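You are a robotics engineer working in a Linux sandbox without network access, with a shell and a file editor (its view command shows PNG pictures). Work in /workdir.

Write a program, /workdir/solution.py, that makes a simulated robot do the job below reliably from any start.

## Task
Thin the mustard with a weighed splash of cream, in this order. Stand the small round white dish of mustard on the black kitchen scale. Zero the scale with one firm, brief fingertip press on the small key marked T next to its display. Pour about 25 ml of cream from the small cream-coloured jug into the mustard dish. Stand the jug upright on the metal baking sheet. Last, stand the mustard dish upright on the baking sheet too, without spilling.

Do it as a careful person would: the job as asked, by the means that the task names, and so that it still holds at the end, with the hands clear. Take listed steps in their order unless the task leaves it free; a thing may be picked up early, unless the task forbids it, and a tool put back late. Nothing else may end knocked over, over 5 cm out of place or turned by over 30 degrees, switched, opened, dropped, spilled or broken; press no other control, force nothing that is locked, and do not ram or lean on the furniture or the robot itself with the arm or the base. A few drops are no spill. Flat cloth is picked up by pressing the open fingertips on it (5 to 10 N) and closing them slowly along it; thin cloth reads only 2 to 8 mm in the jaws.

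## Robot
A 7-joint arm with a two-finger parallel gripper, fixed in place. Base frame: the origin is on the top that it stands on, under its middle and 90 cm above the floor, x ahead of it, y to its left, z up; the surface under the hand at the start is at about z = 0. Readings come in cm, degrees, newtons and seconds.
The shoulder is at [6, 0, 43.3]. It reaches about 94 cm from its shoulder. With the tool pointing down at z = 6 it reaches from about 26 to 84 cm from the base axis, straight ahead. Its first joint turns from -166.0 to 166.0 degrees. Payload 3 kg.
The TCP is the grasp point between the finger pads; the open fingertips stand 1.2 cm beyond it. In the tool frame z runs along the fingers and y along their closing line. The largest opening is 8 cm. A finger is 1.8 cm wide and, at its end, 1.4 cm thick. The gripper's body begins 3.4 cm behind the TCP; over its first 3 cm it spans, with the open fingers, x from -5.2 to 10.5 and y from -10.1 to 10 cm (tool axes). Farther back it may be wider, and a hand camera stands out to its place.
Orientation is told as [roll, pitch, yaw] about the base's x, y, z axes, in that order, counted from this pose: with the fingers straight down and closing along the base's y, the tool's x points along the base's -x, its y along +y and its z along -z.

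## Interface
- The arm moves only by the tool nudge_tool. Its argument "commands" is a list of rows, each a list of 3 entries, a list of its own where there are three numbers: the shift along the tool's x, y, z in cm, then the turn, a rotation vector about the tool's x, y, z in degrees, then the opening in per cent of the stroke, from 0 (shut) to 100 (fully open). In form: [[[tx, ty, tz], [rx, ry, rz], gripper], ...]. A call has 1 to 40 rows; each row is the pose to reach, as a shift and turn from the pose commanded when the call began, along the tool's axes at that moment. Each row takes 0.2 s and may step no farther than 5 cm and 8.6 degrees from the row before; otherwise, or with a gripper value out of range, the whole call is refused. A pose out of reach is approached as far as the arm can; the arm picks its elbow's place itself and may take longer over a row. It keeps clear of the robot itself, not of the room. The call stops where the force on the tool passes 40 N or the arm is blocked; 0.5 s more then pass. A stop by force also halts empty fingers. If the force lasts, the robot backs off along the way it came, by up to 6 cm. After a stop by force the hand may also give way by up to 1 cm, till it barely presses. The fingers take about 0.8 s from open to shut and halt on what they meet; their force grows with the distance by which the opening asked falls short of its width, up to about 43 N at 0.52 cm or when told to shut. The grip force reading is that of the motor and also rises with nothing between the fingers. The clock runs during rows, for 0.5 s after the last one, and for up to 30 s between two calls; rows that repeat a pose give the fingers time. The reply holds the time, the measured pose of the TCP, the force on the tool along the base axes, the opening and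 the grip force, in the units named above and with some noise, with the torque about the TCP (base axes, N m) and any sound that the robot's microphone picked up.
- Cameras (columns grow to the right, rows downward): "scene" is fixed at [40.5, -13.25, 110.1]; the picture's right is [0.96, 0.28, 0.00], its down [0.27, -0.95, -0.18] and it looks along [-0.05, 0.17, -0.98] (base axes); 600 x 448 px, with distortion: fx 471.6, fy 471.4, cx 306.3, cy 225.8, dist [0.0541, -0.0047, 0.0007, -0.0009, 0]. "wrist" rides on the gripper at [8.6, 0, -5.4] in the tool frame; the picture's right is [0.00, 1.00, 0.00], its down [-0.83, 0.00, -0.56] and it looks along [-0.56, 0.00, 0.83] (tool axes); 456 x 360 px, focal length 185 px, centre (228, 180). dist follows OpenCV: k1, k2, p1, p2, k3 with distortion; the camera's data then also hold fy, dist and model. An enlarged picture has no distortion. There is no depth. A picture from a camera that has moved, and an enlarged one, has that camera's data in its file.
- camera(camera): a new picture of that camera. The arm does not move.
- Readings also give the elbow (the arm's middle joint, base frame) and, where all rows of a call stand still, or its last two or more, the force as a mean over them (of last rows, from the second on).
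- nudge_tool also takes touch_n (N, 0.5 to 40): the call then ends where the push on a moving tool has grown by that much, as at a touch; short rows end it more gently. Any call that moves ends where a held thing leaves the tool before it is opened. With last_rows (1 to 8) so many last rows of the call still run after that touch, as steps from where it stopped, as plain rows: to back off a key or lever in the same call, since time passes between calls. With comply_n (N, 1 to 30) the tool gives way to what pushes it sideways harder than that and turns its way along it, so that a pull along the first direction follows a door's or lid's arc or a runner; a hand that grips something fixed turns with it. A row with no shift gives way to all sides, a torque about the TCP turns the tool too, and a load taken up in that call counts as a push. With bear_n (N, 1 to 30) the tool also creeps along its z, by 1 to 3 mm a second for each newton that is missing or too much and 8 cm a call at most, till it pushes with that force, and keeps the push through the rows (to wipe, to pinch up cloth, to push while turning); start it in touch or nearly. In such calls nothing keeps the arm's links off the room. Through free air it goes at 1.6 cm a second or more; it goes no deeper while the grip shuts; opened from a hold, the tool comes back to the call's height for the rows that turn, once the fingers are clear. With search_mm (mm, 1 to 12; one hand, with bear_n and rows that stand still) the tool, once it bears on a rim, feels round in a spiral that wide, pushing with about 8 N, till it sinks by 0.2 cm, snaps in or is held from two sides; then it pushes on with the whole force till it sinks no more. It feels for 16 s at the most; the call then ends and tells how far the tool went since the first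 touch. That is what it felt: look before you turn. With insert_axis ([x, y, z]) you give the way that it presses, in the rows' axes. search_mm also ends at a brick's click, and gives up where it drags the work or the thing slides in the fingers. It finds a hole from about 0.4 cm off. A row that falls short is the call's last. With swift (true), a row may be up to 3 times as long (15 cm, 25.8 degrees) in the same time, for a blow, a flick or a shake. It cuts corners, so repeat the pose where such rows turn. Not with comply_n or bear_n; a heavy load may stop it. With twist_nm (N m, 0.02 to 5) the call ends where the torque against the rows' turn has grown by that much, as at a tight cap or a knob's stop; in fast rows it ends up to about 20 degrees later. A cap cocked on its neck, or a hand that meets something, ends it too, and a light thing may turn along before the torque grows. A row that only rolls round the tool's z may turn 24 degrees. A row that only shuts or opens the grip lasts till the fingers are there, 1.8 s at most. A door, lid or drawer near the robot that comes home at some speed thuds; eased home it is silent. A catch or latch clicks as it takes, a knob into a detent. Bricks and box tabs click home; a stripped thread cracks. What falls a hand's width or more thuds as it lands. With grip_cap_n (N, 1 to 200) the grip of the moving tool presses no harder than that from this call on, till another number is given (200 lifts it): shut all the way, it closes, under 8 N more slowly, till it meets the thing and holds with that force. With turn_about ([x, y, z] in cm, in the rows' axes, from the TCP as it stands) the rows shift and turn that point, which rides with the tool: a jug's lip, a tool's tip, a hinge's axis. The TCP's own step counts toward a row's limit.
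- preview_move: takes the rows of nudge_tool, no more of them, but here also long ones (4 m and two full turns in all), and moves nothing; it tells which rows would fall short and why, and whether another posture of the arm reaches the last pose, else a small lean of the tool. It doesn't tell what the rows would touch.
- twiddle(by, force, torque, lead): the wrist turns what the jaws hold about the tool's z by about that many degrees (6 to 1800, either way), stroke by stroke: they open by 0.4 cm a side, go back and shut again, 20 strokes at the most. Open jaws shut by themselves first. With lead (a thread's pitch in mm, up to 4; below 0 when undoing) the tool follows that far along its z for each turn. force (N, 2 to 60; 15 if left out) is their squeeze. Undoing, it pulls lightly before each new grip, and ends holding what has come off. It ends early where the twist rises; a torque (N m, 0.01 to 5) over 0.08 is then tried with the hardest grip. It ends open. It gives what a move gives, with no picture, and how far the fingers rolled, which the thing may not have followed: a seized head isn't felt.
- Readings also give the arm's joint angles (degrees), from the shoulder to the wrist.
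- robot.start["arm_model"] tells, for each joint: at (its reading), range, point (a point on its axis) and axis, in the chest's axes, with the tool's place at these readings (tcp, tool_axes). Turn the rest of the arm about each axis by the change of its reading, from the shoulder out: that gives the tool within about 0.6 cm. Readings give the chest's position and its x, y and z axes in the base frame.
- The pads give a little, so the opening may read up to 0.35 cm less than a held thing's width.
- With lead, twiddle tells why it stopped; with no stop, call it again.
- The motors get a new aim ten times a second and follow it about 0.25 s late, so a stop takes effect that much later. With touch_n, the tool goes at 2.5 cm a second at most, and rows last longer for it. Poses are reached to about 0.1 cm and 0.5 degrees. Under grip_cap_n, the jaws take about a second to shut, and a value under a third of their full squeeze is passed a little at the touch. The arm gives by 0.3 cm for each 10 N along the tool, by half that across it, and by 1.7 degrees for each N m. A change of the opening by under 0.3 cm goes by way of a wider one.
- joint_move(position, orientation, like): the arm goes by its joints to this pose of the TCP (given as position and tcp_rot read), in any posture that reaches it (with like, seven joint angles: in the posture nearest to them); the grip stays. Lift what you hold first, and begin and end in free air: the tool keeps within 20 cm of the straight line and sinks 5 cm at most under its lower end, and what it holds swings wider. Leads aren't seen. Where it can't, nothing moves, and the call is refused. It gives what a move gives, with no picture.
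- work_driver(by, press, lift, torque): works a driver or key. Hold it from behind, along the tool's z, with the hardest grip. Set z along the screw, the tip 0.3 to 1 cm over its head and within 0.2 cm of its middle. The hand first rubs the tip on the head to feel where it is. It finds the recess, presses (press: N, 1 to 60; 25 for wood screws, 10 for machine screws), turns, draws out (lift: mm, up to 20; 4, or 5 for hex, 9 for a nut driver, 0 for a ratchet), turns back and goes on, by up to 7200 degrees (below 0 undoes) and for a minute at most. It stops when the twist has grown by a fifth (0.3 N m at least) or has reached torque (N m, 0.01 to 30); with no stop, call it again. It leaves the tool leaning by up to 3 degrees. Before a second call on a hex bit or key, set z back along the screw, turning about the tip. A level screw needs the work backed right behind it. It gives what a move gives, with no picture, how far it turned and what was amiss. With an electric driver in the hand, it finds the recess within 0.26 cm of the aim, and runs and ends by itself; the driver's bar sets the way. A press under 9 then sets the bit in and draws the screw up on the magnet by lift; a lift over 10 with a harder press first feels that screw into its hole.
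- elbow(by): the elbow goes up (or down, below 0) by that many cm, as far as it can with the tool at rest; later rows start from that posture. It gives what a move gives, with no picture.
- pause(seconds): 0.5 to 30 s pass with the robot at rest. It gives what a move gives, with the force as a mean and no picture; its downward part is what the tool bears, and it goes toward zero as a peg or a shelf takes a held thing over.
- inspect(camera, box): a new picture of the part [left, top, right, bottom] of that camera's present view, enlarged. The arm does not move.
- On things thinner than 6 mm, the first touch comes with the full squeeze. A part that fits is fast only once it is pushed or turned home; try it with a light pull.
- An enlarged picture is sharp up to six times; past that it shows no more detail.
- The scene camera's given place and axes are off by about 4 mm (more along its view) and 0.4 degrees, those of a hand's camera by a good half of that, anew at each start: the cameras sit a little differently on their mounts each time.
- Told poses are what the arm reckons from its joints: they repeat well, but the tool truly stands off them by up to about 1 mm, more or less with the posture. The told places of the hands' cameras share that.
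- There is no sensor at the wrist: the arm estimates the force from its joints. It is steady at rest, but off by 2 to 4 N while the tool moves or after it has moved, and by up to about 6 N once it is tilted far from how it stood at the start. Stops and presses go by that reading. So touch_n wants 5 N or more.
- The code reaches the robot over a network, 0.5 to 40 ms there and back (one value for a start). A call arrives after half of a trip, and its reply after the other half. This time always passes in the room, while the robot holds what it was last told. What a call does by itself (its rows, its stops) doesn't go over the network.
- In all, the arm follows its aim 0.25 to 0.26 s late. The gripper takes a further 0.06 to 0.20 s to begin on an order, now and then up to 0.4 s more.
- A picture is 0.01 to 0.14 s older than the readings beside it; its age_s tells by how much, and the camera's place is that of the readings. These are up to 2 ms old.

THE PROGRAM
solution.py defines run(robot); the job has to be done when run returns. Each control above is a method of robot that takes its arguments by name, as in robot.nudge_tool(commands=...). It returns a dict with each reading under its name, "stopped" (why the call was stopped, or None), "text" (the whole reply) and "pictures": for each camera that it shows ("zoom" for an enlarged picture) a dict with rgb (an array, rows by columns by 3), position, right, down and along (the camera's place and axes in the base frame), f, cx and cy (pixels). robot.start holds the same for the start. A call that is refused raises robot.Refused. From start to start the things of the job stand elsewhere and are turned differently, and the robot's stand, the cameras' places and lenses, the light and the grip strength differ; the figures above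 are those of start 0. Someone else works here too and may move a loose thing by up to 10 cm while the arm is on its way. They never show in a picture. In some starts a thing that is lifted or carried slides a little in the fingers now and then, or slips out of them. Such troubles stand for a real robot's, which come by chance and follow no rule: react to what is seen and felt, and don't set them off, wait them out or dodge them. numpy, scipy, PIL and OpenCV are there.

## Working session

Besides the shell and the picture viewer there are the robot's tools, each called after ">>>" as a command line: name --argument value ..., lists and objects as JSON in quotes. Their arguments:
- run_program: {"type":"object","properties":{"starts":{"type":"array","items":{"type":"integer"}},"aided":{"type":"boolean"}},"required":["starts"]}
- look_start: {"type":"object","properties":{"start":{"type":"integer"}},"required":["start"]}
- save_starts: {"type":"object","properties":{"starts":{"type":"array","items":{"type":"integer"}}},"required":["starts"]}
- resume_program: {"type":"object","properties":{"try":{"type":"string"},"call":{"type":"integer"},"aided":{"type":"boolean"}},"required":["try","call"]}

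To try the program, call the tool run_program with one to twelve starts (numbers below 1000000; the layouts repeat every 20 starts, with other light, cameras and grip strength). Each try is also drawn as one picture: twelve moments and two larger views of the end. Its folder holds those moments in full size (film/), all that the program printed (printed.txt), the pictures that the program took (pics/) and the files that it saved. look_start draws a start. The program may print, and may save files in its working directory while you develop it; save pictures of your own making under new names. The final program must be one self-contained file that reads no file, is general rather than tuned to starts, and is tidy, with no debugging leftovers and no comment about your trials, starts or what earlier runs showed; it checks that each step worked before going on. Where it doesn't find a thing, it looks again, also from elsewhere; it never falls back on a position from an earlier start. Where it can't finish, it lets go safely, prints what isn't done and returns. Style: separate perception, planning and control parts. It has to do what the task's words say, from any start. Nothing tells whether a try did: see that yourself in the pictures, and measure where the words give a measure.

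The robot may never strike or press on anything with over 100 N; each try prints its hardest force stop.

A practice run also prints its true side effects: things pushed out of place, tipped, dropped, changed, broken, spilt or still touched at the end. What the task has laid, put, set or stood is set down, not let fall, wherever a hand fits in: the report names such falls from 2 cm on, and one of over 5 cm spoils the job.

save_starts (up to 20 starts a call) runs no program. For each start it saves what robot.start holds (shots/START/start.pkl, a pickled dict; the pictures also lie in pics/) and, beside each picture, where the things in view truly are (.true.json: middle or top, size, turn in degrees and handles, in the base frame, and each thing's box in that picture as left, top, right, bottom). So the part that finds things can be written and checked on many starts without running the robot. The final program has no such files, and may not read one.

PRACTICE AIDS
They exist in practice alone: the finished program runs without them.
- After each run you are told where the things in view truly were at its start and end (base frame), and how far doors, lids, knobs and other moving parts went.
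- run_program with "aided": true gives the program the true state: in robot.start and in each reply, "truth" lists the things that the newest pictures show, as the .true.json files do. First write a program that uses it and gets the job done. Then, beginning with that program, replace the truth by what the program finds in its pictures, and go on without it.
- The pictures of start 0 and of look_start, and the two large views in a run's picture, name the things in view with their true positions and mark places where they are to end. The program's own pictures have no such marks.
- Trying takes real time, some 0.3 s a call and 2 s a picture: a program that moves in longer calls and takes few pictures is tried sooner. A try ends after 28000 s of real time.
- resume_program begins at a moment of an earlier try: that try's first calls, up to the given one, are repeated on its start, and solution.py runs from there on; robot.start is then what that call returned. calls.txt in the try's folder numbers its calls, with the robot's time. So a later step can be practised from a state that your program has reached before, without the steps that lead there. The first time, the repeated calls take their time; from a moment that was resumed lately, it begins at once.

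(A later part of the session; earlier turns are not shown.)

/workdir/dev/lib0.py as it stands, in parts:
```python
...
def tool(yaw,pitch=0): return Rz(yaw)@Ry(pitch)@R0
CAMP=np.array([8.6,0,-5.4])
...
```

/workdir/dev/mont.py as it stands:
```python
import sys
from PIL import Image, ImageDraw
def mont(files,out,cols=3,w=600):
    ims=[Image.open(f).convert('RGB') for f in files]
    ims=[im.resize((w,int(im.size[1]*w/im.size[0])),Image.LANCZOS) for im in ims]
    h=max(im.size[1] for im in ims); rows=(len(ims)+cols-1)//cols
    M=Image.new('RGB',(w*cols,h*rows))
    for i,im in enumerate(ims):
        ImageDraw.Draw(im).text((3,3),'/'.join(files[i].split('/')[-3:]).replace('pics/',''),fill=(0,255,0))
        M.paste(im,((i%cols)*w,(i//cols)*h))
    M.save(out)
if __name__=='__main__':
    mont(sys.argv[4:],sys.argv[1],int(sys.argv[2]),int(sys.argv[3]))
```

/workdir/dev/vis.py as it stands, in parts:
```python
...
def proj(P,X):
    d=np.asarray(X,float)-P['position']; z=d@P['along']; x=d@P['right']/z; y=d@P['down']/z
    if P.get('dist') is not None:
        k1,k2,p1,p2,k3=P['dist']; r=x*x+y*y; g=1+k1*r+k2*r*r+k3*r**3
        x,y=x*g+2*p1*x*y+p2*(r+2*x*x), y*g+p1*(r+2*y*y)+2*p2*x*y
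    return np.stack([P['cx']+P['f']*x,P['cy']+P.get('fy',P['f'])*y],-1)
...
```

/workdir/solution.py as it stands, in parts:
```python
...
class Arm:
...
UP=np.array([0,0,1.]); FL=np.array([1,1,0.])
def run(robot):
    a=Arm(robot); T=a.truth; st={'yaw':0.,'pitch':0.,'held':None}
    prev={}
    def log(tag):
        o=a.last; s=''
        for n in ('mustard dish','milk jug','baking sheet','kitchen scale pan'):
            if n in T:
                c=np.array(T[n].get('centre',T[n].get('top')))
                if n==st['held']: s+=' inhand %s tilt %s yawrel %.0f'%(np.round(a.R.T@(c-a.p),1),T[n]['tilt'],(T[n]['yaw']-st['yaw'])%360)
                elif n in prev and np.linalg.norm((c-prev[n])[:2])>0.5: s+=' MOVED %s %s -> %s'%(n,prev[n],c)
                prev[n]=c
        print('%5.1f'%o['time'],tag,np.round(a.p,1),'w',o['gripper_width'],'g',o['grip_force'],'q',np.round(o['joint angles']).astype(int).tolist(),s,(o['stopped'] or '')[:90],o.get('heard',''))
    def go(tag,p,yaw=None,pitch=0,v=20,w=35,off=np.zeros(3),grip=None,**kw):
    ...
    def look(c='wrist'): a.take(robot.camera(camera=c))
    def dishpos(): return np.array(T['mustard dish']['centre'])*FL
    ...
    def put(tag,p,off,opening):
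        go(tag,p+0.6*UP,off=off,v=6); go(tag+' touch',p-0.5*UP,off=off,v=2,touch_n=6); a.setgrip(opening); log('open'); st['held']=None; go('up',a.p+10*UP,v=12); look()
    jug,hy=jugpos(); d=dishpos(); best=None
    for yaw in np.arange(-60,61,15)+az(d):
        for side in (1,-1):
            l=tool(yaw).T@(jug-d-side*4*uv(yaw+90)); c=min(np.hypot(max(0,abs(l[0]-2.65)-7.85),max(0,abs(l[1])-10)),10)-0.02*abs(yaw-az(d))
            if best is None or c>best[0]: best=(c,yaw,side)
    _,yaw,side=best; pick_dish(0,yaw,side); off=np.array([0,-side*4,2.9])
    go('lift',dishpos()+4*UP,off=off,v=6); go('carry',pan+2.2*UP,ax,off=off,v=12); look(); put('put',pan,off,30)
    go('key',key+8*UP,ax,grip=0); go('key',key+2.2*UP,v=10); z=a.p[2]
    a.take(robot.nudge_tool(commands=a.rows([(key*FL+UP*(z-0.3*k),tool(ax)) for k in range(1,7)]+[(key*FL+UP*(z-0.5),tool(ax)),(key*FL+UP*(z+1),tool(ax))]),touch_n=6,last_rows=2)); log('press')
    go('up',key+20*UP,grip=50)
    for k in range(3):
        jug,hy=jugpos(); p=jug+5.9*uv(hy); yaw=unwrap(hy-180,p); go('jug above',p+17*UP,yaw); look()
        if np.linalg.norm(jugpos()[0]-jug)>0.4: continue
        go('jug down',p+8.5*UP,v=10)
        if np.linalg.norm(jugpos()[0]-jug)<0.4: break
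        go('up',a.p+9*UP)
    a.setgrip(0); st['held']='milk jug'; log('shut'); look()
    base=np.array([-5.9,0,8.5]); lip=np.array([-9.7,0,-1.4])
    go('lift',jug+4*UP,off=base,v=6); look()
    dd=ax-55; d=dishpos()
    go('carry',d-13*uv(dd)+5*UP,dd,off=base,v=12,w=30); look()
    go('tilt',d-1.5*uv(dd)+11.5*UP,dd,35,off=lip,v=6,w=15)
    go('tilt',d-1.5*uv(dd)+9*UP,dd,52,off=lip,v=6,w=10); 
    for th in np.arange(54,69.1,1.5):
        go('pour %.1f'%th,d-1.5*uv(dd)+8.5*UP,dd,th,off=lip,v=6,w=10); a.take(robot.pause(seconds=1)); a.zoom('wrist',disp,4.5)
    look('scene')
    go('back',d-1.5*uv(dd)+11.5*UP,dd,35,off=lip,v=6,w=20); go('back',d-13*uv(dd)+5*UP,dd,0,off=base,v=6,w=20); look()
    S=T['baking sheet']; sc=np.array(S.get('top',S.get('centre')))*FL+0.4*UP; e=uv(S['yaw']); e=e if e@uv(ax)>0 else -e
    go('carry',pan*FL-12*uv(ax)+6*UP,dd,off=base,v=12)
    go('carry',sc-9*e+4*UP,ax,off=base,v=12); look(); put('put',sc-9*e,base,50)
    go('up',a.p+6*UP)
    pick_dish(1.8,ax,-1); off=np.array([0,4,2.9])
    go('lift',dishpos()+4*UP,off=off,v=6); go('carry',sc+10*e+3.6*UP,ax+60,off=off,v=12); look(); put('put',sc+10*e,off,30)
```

>>> run_program --starts '[1,3,5,7]' --aided true

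```text
start 1: the program ran to its end; ended at 130 s after 101 calls; force stops 0; side effects: none; picture: runs/007_start1/film.png
truly, at the start (base frame, cm): mustard dish middle [43.3, 47.5, 1.6], turned -96.0 degrees; kitchen scale pan top [54.8, 17.0, 1.8], turned -90.0 degrees; kitchen scale tare button middle [44.4, 11.5, 1.9], slid to -0.0 (shut 0.0, open 0.2); milk jug middle [13.3, 33.4, 5.0], turned -174.0 degrees; baking sheet top [48.5, -9.5, 0.4], turned 0.0 degrees; small glass bowl middle [31.4, 55.8, 2.3], turned -90.0 degrees; spoon middle [24.5, 11.5, 0.9], turned 6.0 degrees
truly, at the end (base frame, cm): mustard dish middle [58.6, -9.5, 2.0], turned -90.0 degrees; kitchen scale pan top [54.8, 17.0, 1.8], turned -90.0 degrees; kitchen scale tare button middle [44.4, 11.5, 1.9], slid to -0.0 (shut 0.0, open 0.2); milk jug middle [37.4, -9.5, 5.4], turned 180.0 degrees; baking sheet top [48.5, -9.5, 0.4], turned 0.0 degrees; baking sheet middle [48.5, -9.5, 0.9], turned 0.0 degrees; kitchen scale middle [53.0, 17.0, 0.9], turned -90.0 degrees; whisk middle [25.0, -10.5, 2.7], turned -87.0 degrees; spoon middle [24.5, 11.5, 0.9], turned 6.0 degrees; teaspoon middle [22.5, 7.0, 0.7], turned -2.0 degrees; tongs middle [18.9, -11.2, 1.5], turned -92.0 degrees
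truly, parts that move: kitchen scale tare button slides from 0 (shut) to 2 (open) mm: -0 at the start, -0 to -0 on the way, -0 at the end
17, 42, 27, 116, 41, 68, 33]  inhand [-3.8  0.   3.5] tilt 66 yawrel 179  
 82.9 pour 67.5 [51.  22.4 16.9] w 1.25 g 41.6 q [-18, 44, 27, 114, 41, 70, 33]  inhand [-3.8 -0.   3.5] tilt 68 yawrel 180  
 85.6 pour 69.0 [51.1 22.3 17.1] w 1.25 g 40.8 q [-18, 44, 27, 114, 41, 72, 33]  inhand [-3.9 -0.1  3.5] tilt 69 yawrel 179  
 91.0 back [48.8 25.5 15.9] w 1.25 g 41.5 q [-3, 29, 25, 129, 36, 40, 44]  inhand [-3.9 -0.   3.5] tilt 35 yawrel 180  
 94.7 back [43.8 32.6 13.5] w 1.25 g 40.8 q [42, 26, -1, 136, 2, 19, 94]  inhand [-3.8 -0.   3.5] tilt 0 yawrel 180  
 97.3 carry [39.3 21.8 14.5] w 1.25 g 41.1 q [36, 15, -2, 155, 2, 10, 86]  inhand [-3.8 -0.   3.5] tilt 0 yawrel 180  
101.8 carry [33.6 -9.5 12.9] w 1.25 g 41.1 q [-21, 13, -7, 170, -33, -3, 5]  inhand [-3.9  0.   3.5] tilt 0 yawrel 180  
103.6 put [33.6 -9.5  9.5] w 1.25 g 41.3 q [-12, 23, -14, 167, -30, -11, 5]  inhand [-3.8  0.   3.5] tilt 0 yawrel 180  
105.0 put touch [33.5 -9.5  8.9] w 1.25 g 41.2 q [-11, 25, -15, 167, -30, -12, 5]  inhand [-3.9  0.   3.5] tilt 0 yawrel 180 stopped in row 4: the force on the tool changed by as much as was asked; the commanded pos 
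106.2 open [33.6 -9.5  8.9] w 4.05 g 0.1 q [-10, 25, -16, 167, -29, -13, 5]  inhand [-3.8  0.1  3.5] tilt 0 yawrel 180  
108.9 up [33.6 -9.5 18.9] w 4.05 g 0.1 q [-63, -9, 54, 174, 32, 14, -41]   
110.2 up [33.6 -9.5 24.9] w 4.05 g 0.1 q [-53, -29, 45, 173, 38, 34, -44]   
114.1 dish above [54.6 13.1 13.6] w 2.45 g 0.1 q [-28, 35, 38, 132, -48, 28, 48]   
116.5 dish down [54.7 13.1  4.8] w 2.45 g 0.1 q [-19, 47, 27, 124, -59, 23, 57]   
117.6 shut [54.7 13.1  4.8] w 0.47 g 40.9 q [-19, 47, 27, 124, -59, 22, 57]  inhand [-0.1  3.9  1.4] tilt 0 yawrel 210  
118.9 lift [54.7 12.9  6.8] w 0.47 g 41.2 q [-22, 44, 29, 126, -57, 24, 55]  inhand [-0.1  4.   1.4] tilt 0 yawrel 210  
123.5 carry [ 62.  -11.4   7. ] w 0.47 g 41.0 q [-51, 53, 37, 113, -58, 34, -34]  inhand [-0.1  3.9  1.4] tilt 0 yawrel 210  
125.2 put [ 62.  -11.5   3.8] w 0.47 g 41.1 q [-49, 57, 34, 110, -60, 33, -34]  inhand [-0.1  3.9  1.4] tilt 0 yawrel 210  
126.7 put touch [ 62.  -11.5   3.3] w 0.47 g 41.2 q [-48, 58, 33, 110, -60, 32, -33]  inhand [-0.   3.9  1.3] tilt 0 yawrel 210 stopped in row 4: the force on the tool changed by as much as was asked; the commanded pos 
127.6 open [ 62.  -11.5   3.3] w 2.36 g 0.1 q [-49, 58, 33, 110, -60, 32, -33]  inhand [-0.   3.9  1.3] tilt 0 yawrel 210  
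129.7 up [ 62.  -11.5  13.3] w 2.36 g 0.1 q [-56, 46, 43, 117, -52, 38, -38]

start 3: the program ran to its end; ended at 141 s after 103 calls; force stops 0; side effects: none; picture: runs/007_start3/film.png
truly, at the start (base frame, cm): mustard dish middle [44.3, 38.4, 1.6], turned -89.0 degrees; kitchen scale pan top [54.8, 12.0, 1.8], turned -90.0 degrees; kitchen scale tare button middle [44.4, 6.5, 1.9], slid to -0.0 (shut 0.0, open 0.2); milk jug middle [22.5, 28.1, 5.0], turned 7.0 degrees; baking sheet top [55.1, -15.0, 0.4], turned 170.0 degrees; kitchen scale middle [53.0, 12.0, 0.9], turned -90.0 degrees; small glass bowl middle [31.4, 50.8, 2.3], turned -90.0 degrees; zucchini stick middle [61.9, 51.0, 1.9], turned -110.0 degrees; zucchini stick middle [70.9, 44.8, 1.9], turned -116.0 degrees; zucchini stick middle [63.4, 55.3, 2.1], turned -106.0 degrees
truly, at the end (base frame, cm): mustard dish middle [65.1, -16.7, 2.0], turned -75.0 degrees; kitchen scale pan top [54.8, 12.0, 1.8], turned -90.0 degrees; milk jug middle [44.2, -13.3, 5.4], turned 180.0 degrees; baking sheet top [55.1, -15.0, 0.4], turned 170.0 degrees; baking sheet middle [55.1, -15.0, 0.9], turned 170.0 degrees; kitchen scale middle [53.0, 12.0, 0.9], turned -90.0 degrees
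truly, parts that move: kitchen scale tare button slides from 0 (shut) to 2 (open) mm: -0 at the start, -0 to -0 on the way, -0 at the end
6, 42, -25, 113, 63, 93, 17]  inhand [-3.7  0.   3.6] tilt 66 yawrel 181  
 94.8 pour 67.5 [51.1 17.5 16.9] w 1.26 g 35.2 q [25, 43, -25, 111, 63, 95, 18]  inhand [-3.8  0.   3.7] tilt 68 yawrel 180  
 97.5 pour 69.0 [51.2 17.2 17.1] w 1.26 g 35.4 q [25, 43, -24, 111, 63, 96, 17]  inhand [-3.7  0.1  3.6] tilt 69 yawrel 180  
102.8 back [48.9 20.5 15.9] w 1.26 g 34.9 q [47, 29, -31, 129, 61, 58, 25]  inhand [-3.8  0.   3.6] tilt 36 yawrel 180  
106.5 back [43.9 27.6 13.5] w 1.26 g 34.8 q [79, 30, -36, 138, 47, 23, 57]  inhand [-3.8 -0.   3.6] tilt 0 yawrel 180  
109.0 carry [39.4 16.9 14.6] w 1.26 g 34.4 q [76, 19, -38, 155, 50, 15, 46]  inhand [-3.8 -0.   3.6] tilt 1 yawrel 180  
113.4 carry [ 40.4 -13.5  12.8] w 1.26 g 34.6 q [20, 22, -29, 154, 56, 12, -63]  inhand [-3.8  0.1  3.6] tilt 1 yawrel 180  
115.1 put [ 40.3 -13.4   9.5] w 1.26 g 34.6 q [11, 28, -19, 150, 69, 10, -75]  inhand [-3.8  0.1  3.5] tilt 1 yawrel 181  
116.5 put touch [ 40.3 -13.4   8.9] w 1.26 g 34.5 q [10, 29, -18, 149, 71, 9, -75]  inhand [-3.9  0.1  3.6] tilt 0 yawrel 180 stopped in row 4: the force on the tool changed by as much as was asked; the commanded pos 
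117.6 open [ 40.3 -13.4   8.9] w 3.95 g 0.1 q [10, 29, -18, 149, 71, 8, -75]  inhand [-3.9  0.1  3.6] tilt 0 yawrel 180  
119.7 up [ 40.4 -13.4  19. ] w 3.95 g 0.1 q [42, 7, -58, 161, 20, 17, -36]   
121.2 up [ 40.4 -13.5  25. ] w 3.95 g 0.0 q [33, -17, -61, 160, -29, 31, -1]   
124.4 dish above [54.8  8.2 13.7] w 2.35 g 0.1 q [47, 31, -32, 134, 41, 24, -19]   
126.7 dish down [54.8  8.1  4.7] w 2.35 g 0.1 q [36, 44, -18, 127, 51, 16, -28]   
127.8 shut [54.8  8.1  4.7] w 0.56 g 35.1 q [35, 44, -18, 127, 51, 16, -28]  inhand [0.1 4.  1.3] tilt 0 yawrel 225  
129.3 lift [54.8  8.1  6.9] w 0.56 g 35.5 q [39, 41, -22, 129, 49, 19, -26]  inhand [0.1 4.  1.4] tilt 1 yawrel 225  
134.3 carry [ 68.3 -18.7   6.9] w 0.56 g 34.6 q [0, 53, -17, 98, 26, 32, -93]  inhand [-0.1  4.   1.3] tilt 1 yawrel 225  
136.0 put [ 68.5 -18.7   3.9] w 0.56 g 35.0 q [0, 58, -17, 94, 27, 32, -93]  inhand [-0.   4.   1.3] tilt 0 yawrel 225  
137.5 put touch [ 68.5 -18.8   3.3] w 0.56 g 34.9 q [-1, 59, -16, 94, 28, 32, -94]  inhand [-0.1  4.   1.3] tilt 0 yawrel 225 stopped in row 5: the force on the tool changed by as much as was asked; the commanded pos 
138.4 open [ 68.4 -18.8   3.3] w 2.44 g 0.0 q [-1, 59, -16, 94, 28, 32, -94]  inhand [-0.2  3.9  1.3] tilt 0 yawrel 225  
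140.5 up [ 68.3 -18.7  13.2] w 2.44 g 0.1 q [2, 45, -20, 102, 24, 37, -91]

start 5: the program ran to its end; ended at 123 s after 101 calls; force stops 0; side effects: none; picture: runs/007_start5/film.png
truly, at the start (base frame, cm): mustard dish middle [54.2, 35.0, 1.6], turned -177.0 degrees; kitchen scale pan top [54.8, 17.0, 1.8], turned -90.0 degrees; kitchen scale tare button middle [44.4, 11.5, 1.9], slid to -0.0 (shut 0.0, open 0.2); milk jug middle [40.7, 43.2, 5.0], turned 134.0 degrees; baking sheet top [48.5, -9.5, 0.4], turned 0.0 degrees; baking sheet middle [48.5, -9.5, 0.9], turned 0.0 degrees; kitchen scale middle [53.0, 17.0, 0.9], turned -90.0 degrees; teaspoon middle [22.5, 7.0, 0.7], turned -2.0 degrees; spoon middle [24.5, 11.5, 0.9], turned 6.0 degrees
truly, at the end (base frame, cm): mustard dish middle [58.6, -9.6, 2.0], turned -168.0 degrees; kitchen scale pan top [54.8, 17.0, 1.8], turned -90.0 degrees; kitchen scale tare button middle [44.4, 11.5, 1.9], slid to -0.0 (shut 0.0, open 0.2); milk jug middle [37.5, -9.5, 5.4], turned -180.0 degrees; baking sheet top [48.5, -9.5, 0.4], turned 0.0 degrees; baking sheet middle [48.5, -9.5, 0.9], turned 0.0 degrees; kitchen scale middle [53.0, 17.0, 0.9], turned -90.0 degrees; whisk middle [25.0, -10.5, 2.7], turned -87.0 degrees; spoon middle [24.5, 11.5, 0.9], turned 6.0 degrees; teaspoon middle [22.5, 7.0, 0.7], turned -2.0 degrees; tongs middle [18.9, -11.2, 1.5], turned -92.0 degrees
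truly, parts that move: kitchen scale tare button slides from 0 (shut) to 2 (open) mm: -0 at the start, -0 to -0 on the way, -0 at the end
 1.25 g 22.9 q [-20, 44, 30, 115, 39, 68, 35]  inhand [-3.9  0.1  3.6] tilt 67 yawrel 180  
 75.6 pour 67.5 [51.1 22.2 16.9] w 1.25 g 23.0 q [-21, 45, 30, 114, 39, 69, 34]  inhand [-3.9  0.1  3.5] tilt 69 yawrel 180  
 78.3 pour 69.0 [51.3 22.1 17. ] w 1.25 g 23.1 q [-21, 45, 30, 113, 39, 71, 34]  inhand [-3.9 -0.   3.5] tilt 70 yawrel 180  
 83.7 back [48.9 25.2 15.9] w 1.25 g 22.8 q [-6, 29, 28, 130, 34, 39, 45]  inhand [-3.9  0.   3.5] tilt 36 yawrel 180  
 87.4 back [43.9 32.4 13.5] w 1.25 g 22.9 q [41, 26, 0, 136, 0, 19, 96]  inhand [-3.9  0.   3.6] tilt 1 yawrel 180  
 89.7 carry [39.4 21.8 14.4] w 1.25 g 23.3 q [33, 16, 0, 155, 2, 10, 86]  inhand [-3.9  0.1  3.6] tilt 1 yawrel 180  
 94.3 carry [33.5 -9.4 13. ] w 1.25 g 23.3 q [-19, 12, -9, 170, -35, -3, 8]  inhand [-3.9 -0.1  3.6] tilt 2 yawrel 179  
 96.0 put [33.5 -9.6  9.5] w 1.25 g 22.9 q [-11, 23, -16, 167, -34, -11, 7]  inhand [-3.9 -0.1  3.6] tilt 1 yawrel 180  
 97.3 put touch [33.6 -9.5  9.1] w 1.25 g 22.4 q [-11, 24, -16, 166, -33, -12, 7]  inhand [-3.9 -0.   3.6] tilt 1 yawrel 180 stopped in row 4: the force on the tool changed by as much as was asked; the commanded pos 
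 98.4 open [33.6 -9.5  9.1] w 3.96 g 0.1 q [-11, 24, -16, 166, -33, -12, 7]  inhand [-3.9 -0.   3.7] tilt 0 yawrel 180  
101.7 up [33.6 -9.5 19.1] w 3.96 g 0.0 q [-60, -9, 51, 174, 31, 14, -40]   
103.0 up [33.6 -9.5 25.1] w 3.96 g 0.1 q [-51, -29, 43, 173, 36, 34, -42]   
106.8 dish above [54.8 13.  13.8] w 2.35 g 0.1 q [-25, 33, 35, 132, -44, 27, 45]   
109.1 dish down [54.8 12.9  4.7] w 2.35 g 0.0 q [-16, 46, 23, 125, -55, 20, 54]   
110.2 shut [54.8 12.9  4.7] w 0.55 g 22.9 q [-16, 46, 23, 125, -55, 20, 54]  inhand [0.  3.9 1.3] tilt 0 yawrel 132  
111.8 lift [54.8 12.8  6.9] w 0.55 g 23.1 q [-18, 43, 26, 127, -53, 22, 52]  inhand [-0.   3.9  1.3] tilt 0 yawrel 132  
116.3 carry [ 62.  -11.4   6.9] w 0.55 g 23.2 q [-49, 52, 34, 113, -56, 33, -35]  inhand [0.1 3.9 1.4] tilt 0 yawrel 132  
118.1 put [ 62.  -11.6   3.9] w 0.55 g 23.2 q [-47, 56, 32, 110, -57, 32, -35]  inhand [0.  3.9 1.3] tilt 0 yawrel 132  
119.5 put touch [ 62.  -11.5   3.3] w 0.55 g 22.7 q [-47, 57, 31, 110, -58, 31, -35]  inhand [0.1 3.9 1.3] tilt 0 yawrel 132 stopped in row 5: the force on the tool changed by as much as was asked; the commanded pos 
120.7 open [ 62.  -11.5   3.3] w 2.44 g 0.1 q [-47, 57, 31, 110, -58, 30, -34]  inhand [0.1 3.9 1.3] tilt 0 yawrel 132  
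122.8 up [ 62.  -11.5  13.3] w 2.44 g 0.0 q [-53, 44, 40, 117, -48, 37, -40]

start 7: the program ran to its end; ended at 125 s after 101 calls; force stops 0; side effects: none; picture: runs/007_start7/film.png
truly, at the start (base frame, cm): mustard dish middle [60.7, -15.4, 1.6], turned 32.0 degrees; kitchen scale pan top [50.8, -26.7, 1.8], turned -135.0 degrees; kitchen scale tare button middle [39.5, -23.3, 1.9], slid to -0.0 (shut 0.0, open 0.2); milk jug middle [52.7, 7.5, 5.0], turned 109.0 degrees; baking sheet top [30.1, -47.7, 0.4], turned -47.0 degrees; kitchen scale middle [49.5, -25.4, 0.9], turned -135.0 degrees; spoon middle [25.5, -9.2, 0.9], turned -39.0 degrees; baking sheet middle [30.1, -47.7, 0.9], turned -47.0 degrees; teaspoon middle [20.9, -11.0, 0.7], turned -47.0 degrees; whisk middle [10.3, -25.1, 2.7], turned -132.0 degrees; tongs middle [5.5, -21.3, 1.5], turned -137.0 degrees
truly, at the end (base frame, cm): mustard dish middle [36.9, -55.2, 2.0], turned 59.0 degrees; kitchen scale pan top [50.8, -26.7, 1.8], turned -135.0 degrees; kitchen scale tare button middle [39.5, -23.3, 1.9], slid to -0.0 (shut 0.0, open 0.2); milk jug middle [22.5, -39.8, 5.4], turned 135.0 degrees; baking sheet top [30.1, -47.7, 0.4], turned -47.0 degrees; baking sheet middle [30.1, -47.7, 0.9], turned -47.0 degrees; kitchen scale middle [49.5, -25.4, 0.9], turned -135.0 degrees
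truly, parts that move: kitchen scale tare button slides from 0 (shut) to 2 (open) mm: -0 at the start, -0 to -0 on the way, -0 at the end
38, 112, 28, 68, 40]  inhand [-3.9 -0.1  3.5] tilt 66 yawrel 180  
 78.4 pour 67.5 [ 52.  -20.5  16.9] w 1.25 g 20.4 q [-77, 50, 38, 112, 28, 70, 39]  inhand [-3.9 -0.   3.4] tilt 67 yawrel 180  
 81.1 pour 69.0 [ 51.8 -20.7  17. ] w 1.25 g 19.9 q [-78, 51, 38, 111, 28, 71, 40]  inhand [-3.9 -0.   3.4] tilt 69 yawrel 179  
 86.4 back [ 52.6 -16.8  16. ] w 1.25 g 19.5 q [-65, 33, 36, 129, 23, 39, 49]  inhand [-3.9 -0.   3.4] tilt 35 yawrel 180  
 90.1 back [54.  -8.4 13.5] w 1.25 g 20.0 q [-17, 25, 6, 138, -8, 18, 96]  inhand [-3.9 -0.   3.5] tilt 1 yawrel 180  
 92.5 carry [ 43.4 -12.4  14.4] w 1.25 g 20.3 q [-25, 15, 5, 155, -8, 10, 87]  inhand [-3.9  0.   3.5] tilt 0 yawrel 180  
 97.4 carry [ 19.8 -37.   12.9] w 1.25 g 19.6 q [-88, 19, 12, 154, -28, 8, -4]  inhand [-3.9 -0.1  3.5] tilt 0 yawrel 180  
 99.2 put [ 19.8 -36.9   9.5] w 1.25 g 20.2 q [-82, 26, 6, 151, -34, 4, 1]  inhand [-3.9 -0.   3.5] tilt 0 yawrel 180  
100.7 put touch [ 19.8 -37.    8.9] w 1.25 g 20.1 q [-80, 27, 3, 150, -34, 3, 2]  inhand [-3.9 -0.1  3.5] tilt 0 yawrel 180 stopped in row 5: the force on the tool changed by as much as was asked; the commanded pos 
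101.6 open [ 19.8 -37.    8.9] w 3.95 g 0.2 q [-80, 27, 3, 150, -34, 3, 2]  inhand [-3.9 -0.1  3.5] tilt 0 yawrel 180  
103.7 up [ 19.8 -36.9  18.9] w 3.95 g 0.0 q [-99, 7, 27, 157, -11, 17, -17]   
105.0 up [ 19.9 -37.   24.9] w 3.95 g 0.1 q [-98, -6, 30, 157, 6, 29, -29]   
108.3 dish above [ 47.8 -29.8  13.8] w 2.36 g 0.0 q [-65, 31, 26, 131, -33, 24, 33]   
110.7 dish down [ 48.  -29.7   4.7] w 2.36 g 0.1 q [-57, 44, 16, 124, -42, 16, 40]   
112.0 shut [ 48.  -29.7   4.7] w 0.55 g 20.5 q [-57, 44, 16, 124, -42, 16, 40]  inhand [-0.   3.9  1.3] tilt 0 yawrel 44  
113.5 lift [ 48.  -29.9   6.9] w 0.55 g 20.2 q [-59, 41, 18, 126, -40, 18, 38]  inhand [-0.   3.8  1.3] tilt 0 yawrel 44  
118.7 carry [ 37.9 -58.8   6.8] w 0.55 g 19.7 q [-89, 61, 31, 91, -43, 41, -52]  inhand [0.1 3.9 1.4] tilt 0 yawrel 44  
120.2 put [ 37.9 -58.9   4. ] w 0.55 g 20.2 q [-88, 64, 29, 88, -44, 39, -52]  inhand [0.1 3.9 1.4] tilt 0 yawrel 44  
121.7 put touch [ 38.  -59.    3.3] w 0.55 g 19.9 q [-87, 65, 29, 87, -44, 39, -53]  inhand [0.1 3.9 1.3] tilt 0 yawrel 44 stopped in row 5: the force on the tool changed by as much as was asked; the commanded pos 
122.6 open [ 38.  -58.9   3.3] w 2.36 g 0.0 q [-87, 65, 29, 87, -44, 39, -53]  inhand [0.1 3.8 1.3] tilt 0 yawrel 44  
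124.7 up [ 38.  -58.9  13.3] w 2.36 g 0.0 q [-91, 53, 33, 95, -38, 44, -55]
```

```bash
cd /workdir; grep -H -E "MOVED|left|slip" runs/007*/printed.txt | cut -c1-250; grep -E "jug|lift|carry" runs/007_start3/printed.txt | cut -c1-140 | head -12; python3 dev/mont.py /tmp/m.png 11 170 $(ls runs/007_start{1,3,5,7}/pics/*zoom.png); cd runs/007_start3/pics; ls *.png | tr '\n' ' '
```

```text
 11.9 lift [41.3 41.3  6.9] w 0.53 g 35.4 q [46, 40, 2, 123, -5, 17, 8]  inhand [ 0.  -3.8  1.4] tilt 0 yawrel 225  
 16.6 carry [54.9 16.2  7. ] w 0.53 g 34.8 q [23, 38, -4, 129, 8, 13, 13]  inhand [ 0.  -3.8  1.4] tilt 0 yawrel 225  
 39.6 jug above [27.2 27.9 17.1] w 4.0 g 0.1 q [37, 6, 14, 164, -8, 11, -122]   
 41.3 jug above [26.3 28.5 17. ] w 4.0 g 0.2 q [37, 6, 15, 164, -9, 11, -126]   
 43.4 jug down [26.4 28.6  8.5] w 4.0 g 0.0 q [52, 26, -2, 158, -16, -4, -121]   
 46.5 lift [26.4 28.6 12.5] w 1.26 g 35.0 q [49, 16, 1, 161, -16, 2, -120]  inhand [-3.9  0.   3.5] tilt 1 yawrel 180  
 55.2 carry [32.7 21.5 13.2] w 1.26 g 35.1 q [61, 16, -12, 161, 42, 5, -24]  inhand [-3.8  0.1  3.6] tilt 1 yawrel 267  
 61.3 carry [44.  27.6 13.5] w 1.26 g 35.1 q [80, 31, -36, 138, 48, 24, 57]  inhand [-3.8 -0.1  3.6] tilt 0 yawrel 180  
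109.0 carry [39.4 16.9 14.6] w 1.26 g 34.4 q [76, 19, -38, 155, 50, 15, 46]  inhand [-3.8 -0.   3.6] tilt 1 yawrel 180  
113.4 carry [ 40.4 -13.5  12.8] w 1.26 g 34.6 q [20, 22, -29, 154, 56, 12, -63]  inhand [-3.8  0.1  3.6] tilt 1 yawrel 180  
129.3 lift [54.8  8.1  6.9] w 0.56 g 35.5 q [39, 41, -22, 129, 49, 19, -26]  inhand [0.1 4.  1.4] tilt 1 yawrel 225  
134.3 carry [ 68.3 -18.7   6.9] w 0.56 g 34.6 q [0, 53, -17, 98, 26, 32, -93]  inhand [-0.1  4.   1.3] tilt 1 yawrel 225  
000_scene.png 000_wrist.png 002_wrist.png 003_scene.png 005_wrist.png 009_wrist.png 013_wrist.png 019_wrist.png 028_wrist.png 031_wrist.png 034_wrist.png 039_wrist.png 045_wrist.png 046_zoom.png 050_wrist.png 051_zoom.png 054_wrist.png 055_zoom.png 059_wrist.png 060_zoom.png 063_wrist.png 064_zoom.png 068_wrist.png 069_zoom.png 072_wrist.png 073_zoom.png 077_wrist.png 078_zoom.png 081_wrist.png 082_zoom.png 086_wrist.png 087_zoom.png 090_wrist.png 091_zoom.png 092_scene.png 096_wrist.png 100_wrist.png 106_wrist.png 109_wrist.png 113_wrist.png 117_wrist.png 122_wrist.png 
```

View /tmp/m.png

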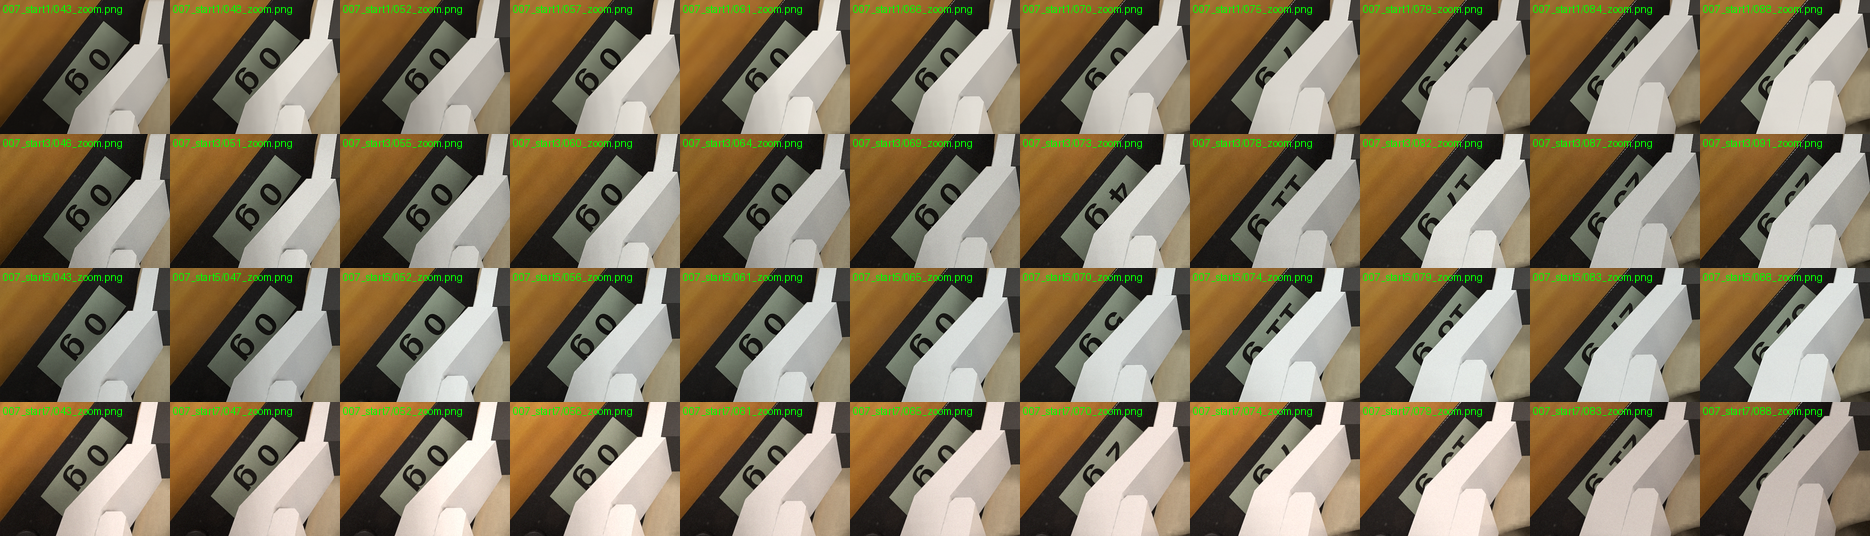

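```bash
cd /workdir; P=runs/007_start3/pics; python3 dev/mont.py /tmp/m.png 3 600 $P/028_wrist.png $P/031_wrist.png $P/086_wrist.png $P/092_scene.png $P/100_wrist.png $P/109_wrist.png $P/113_wrist.png $P/122_wrist.png $P/002_wrist.png
```

```text
(no output)
```

View /tmp/m.png

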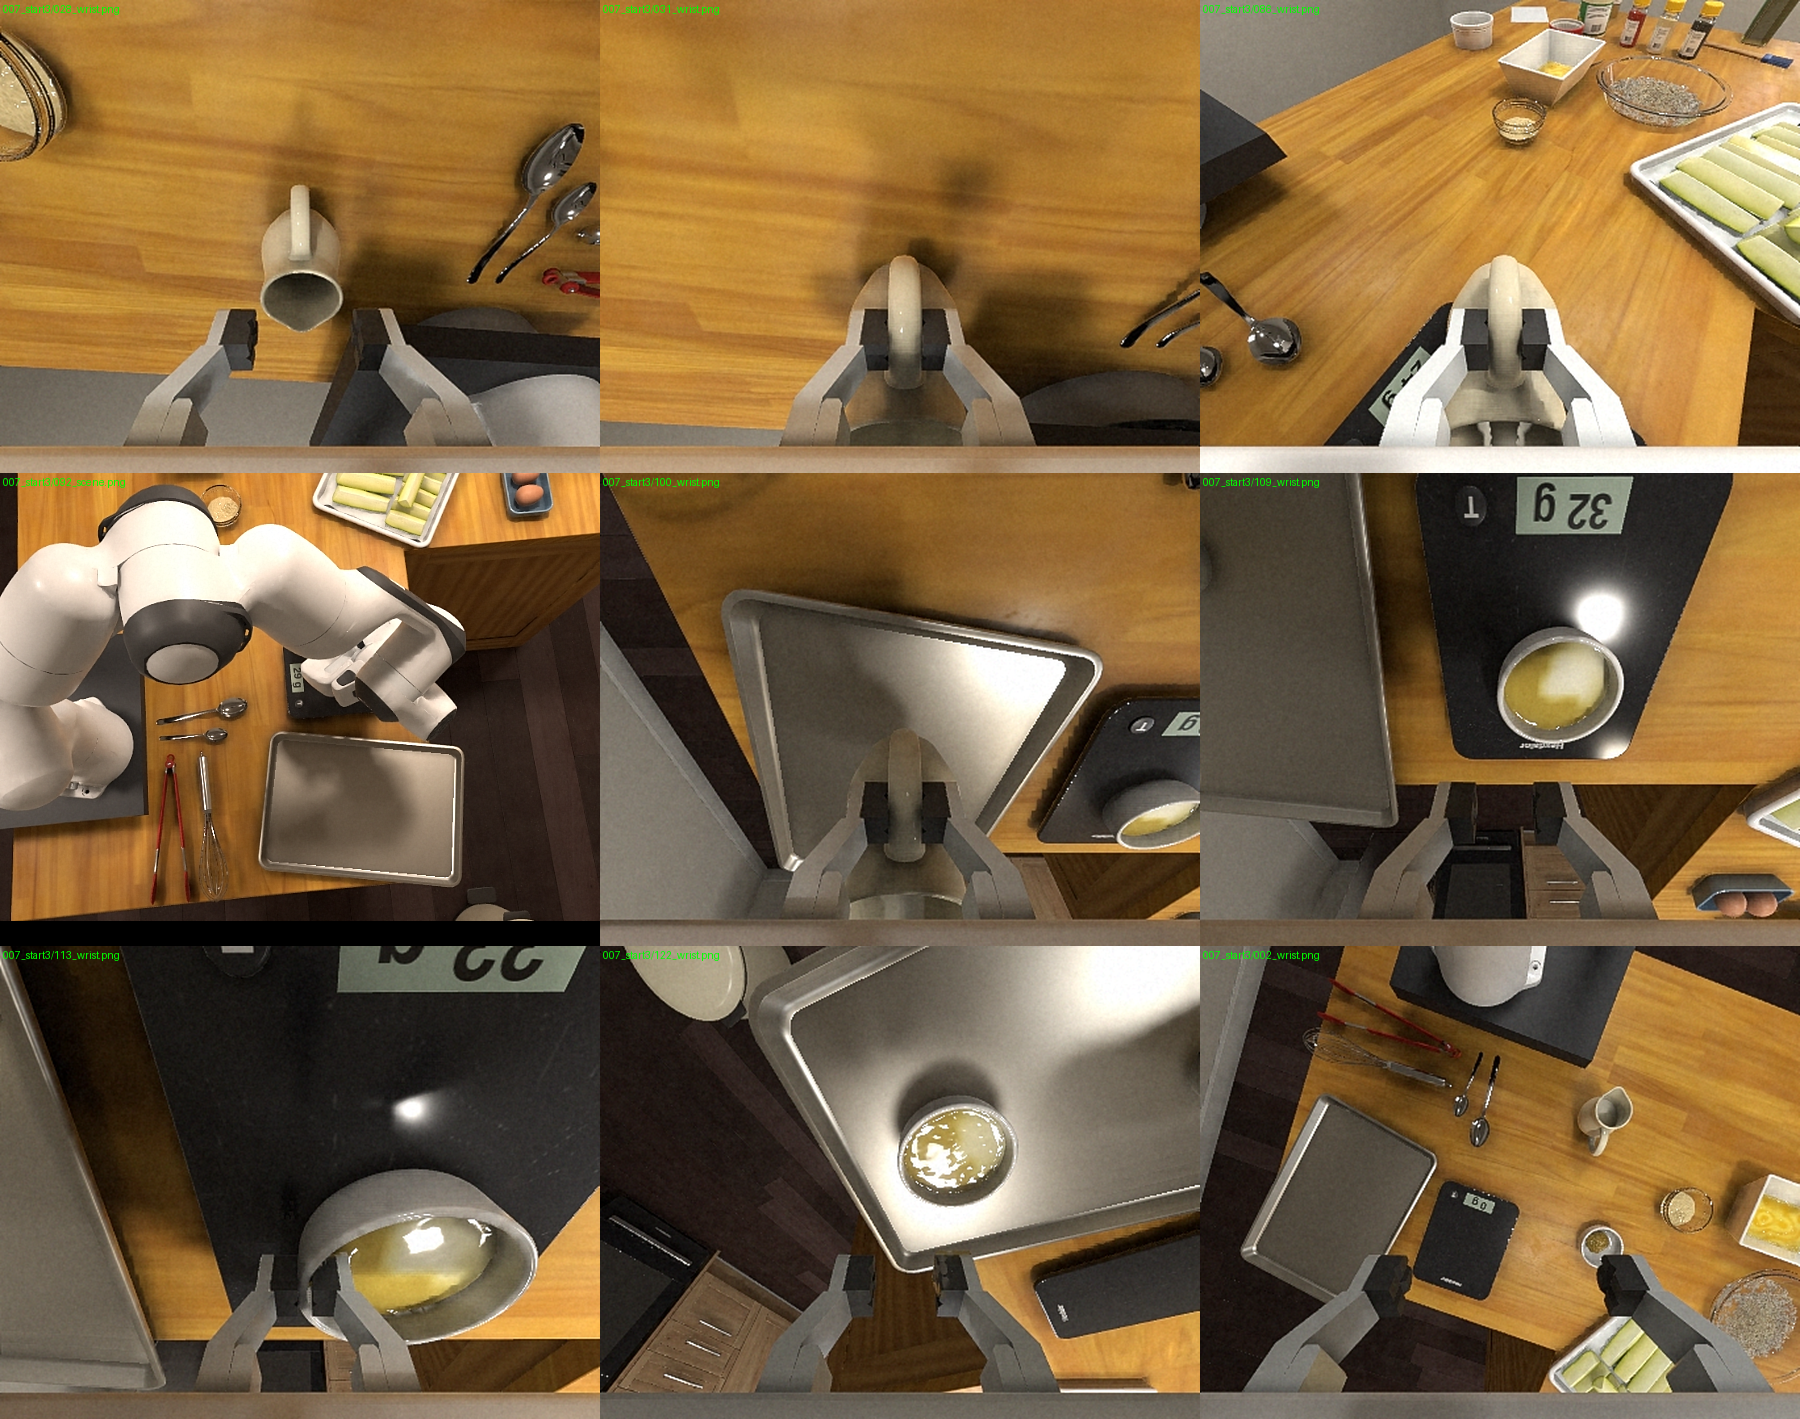

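```bash
cd /workdir; python3 - <<'E'
import sys; sys.path.insert(0,'dev')
from vis import *; from lib0 import *
def uv(a): return np.array([np.cos(np.radians(a)),np.sin(np.radians(a)),0])
L=np.array([(228,194),(205,205),(194,232),(188,238),(186,258),(150,305),(143,335),(-200,335),(-200,600)],np.float32)
poly=np.vstack([L,(L*[-1,1]+[456,0])[::-1]]).astype(np.float32)
def cam(p,R): return dict(position=p+R@CAMP,right=R@[0,1,0],down=R@[-.83,0,-.56],along=R@[-.56,0,.83],f=185,cx=228,cy=180)
for shift in (0,1.5,2.5):
  for lipd,lipz in ((-1.5,8.5),(-0.5,7.5)):
    row=[]
    for dd in (-80,-70,-60,-50,-40,-30,30,40,50,60,70,80):
        m=[];m2=[]
        for th in (62,69):
            R=tool(dd,th); p=np.array([shift,0,lipz])+lipd*uv(dd)-R@[-9.7,0,-1.4]
            X=np.array([[-10.4+a,b,1.8] for a in(-0.6,1.0) for b in (1.9,0.7,-0.4)])
            m.append(min(-cv2.pointPolygonTest(poly,tuple(map(float,q)),True) for q in proj(cam(p,R),X)))
            X=np.array([[-10.4+a,b,1.8] for a in(-1.2,1.2) for b in (3,0,-3)])
            m2.append(min(-cv2.pointPolygonTest(poly,tuple(map(float,q)),True) for q in proj(cam(p,R),X)))
        row.append('%d:%3.0f/%3.0f'%(dd,min(m),min(m2)))
    print(shift,lipd,lipz,' '.join(row))
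E
```

```text
0 -1.5 8.5 -80:-11/-48 -70: -3/-24 -60: -4/ -7 -50: -6/ -9 -40:-11/-15 -30:-19/-26 30:-13/-26 40: -8/-15 50: -5/ -9 60: -5/ -7 70: -9/-24 80:-32/-48
0 -0.5 7.5 -80:  0/-36 -70:  2/-12 -60:  2/  1 -50:  1/ -2 -40: -5/-13 -30:-17/-25 30: -7/-25 40: -1/-13 50:  2/ -2 60:  2/  1 70:  2/-12 80:-20/-36
1.5 -1.5 8.5 -80: -8/-44 -70:  9/-17 -60:  7/  6 -50:  5/  3 -40:  0/ -6 -30:-12/-20 30: -2/-20 40:  3/ -6 50:  7/  3 60:  8/  6 70: -2/-17 80:-28/-44
1.5 -0.5 7.5 -80:  4/-32 -70: 14/ -5 -60: 15/ 13 -50: 12/  8 -40:  3/ -5 -30:-11/-15 30: -1/-15 40: 10/ -5 50: 14/  8 60: 15/ 13 70:  9/ -5 80:-16/-32
2.5 -1.5 8.5 -80: -6/-42 -70: 17/-12 -60: 16/ 13 -50: 13/ 10 -40:  6/ -2 -30: -8/-15 30:  1/-15 40: 11/ -2 50: 14/ 10 60: 16/ 13 70:  2/-12 80:-25/-42
2.5 -0.5 7.5 -80:  6/-30 -70: 23/ -0 -60: 23/ 21 -50: 20/ 14 -40:  7/ -0 -30: -4/ -9 30:  3/ -9 40: 17/ -0 50: 21/ 14 60: 23/ 21 70: 13/ -0 80:-14/-30
```

```bash
cd /workdir; python3 - <<'E'
s=open('solution.py').read()
s=s.replace("        print('%5.1f'%o['time']","        LOG.flush(); print('%5.1f'%o['time']").replace("o.get('heard',''))","o.get('heard',''),file=LOG,flush=True)")
s=s.replace("def run(robot):","def run(robot):\n    LOG=open('log.txt','w')")
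s=s.replace("go('carry',pan+2.2*UP,ax,off=off,v=12); look(); put('put',pan,off,30)","go('carry',pan+2*uv(ax)+2.2*UP,ax,off=off,v=12); look(); put('put',pan+2*uv(ax),off,30)")
s=s.replace("dd=ax-55; d=dishpos()\n    go('carry',d-13*uv(dd)+5*UP,dd,off=base,v=12,w=30); look()","dd=ax+58; d=dishpos()\n    go('carry',pan*FL-12*uv(ax)+6*UP,dd,off=base,v=12,w=30); go('carry',d-13*uv(dd)+5*UP,dd,off=base,v=12,w=30); look()")
s=s.replace("-1.5*uv(dd)","-0.5*uv(dd)").replace("8.5*UP,dd,th","8*UP,dd,th").replace("np.arange(54,69.1,1.5)","np.arange(62,67.1,1.0)")
s=s.replace("    go('carry',pan*FL-12*uv(ax)+6*UP,dd,off=base,v=12)\n","")
open('solution.py','w').write(s); open('dev/aided1.py','w').write(s)
E
```

```text
(no output)
```

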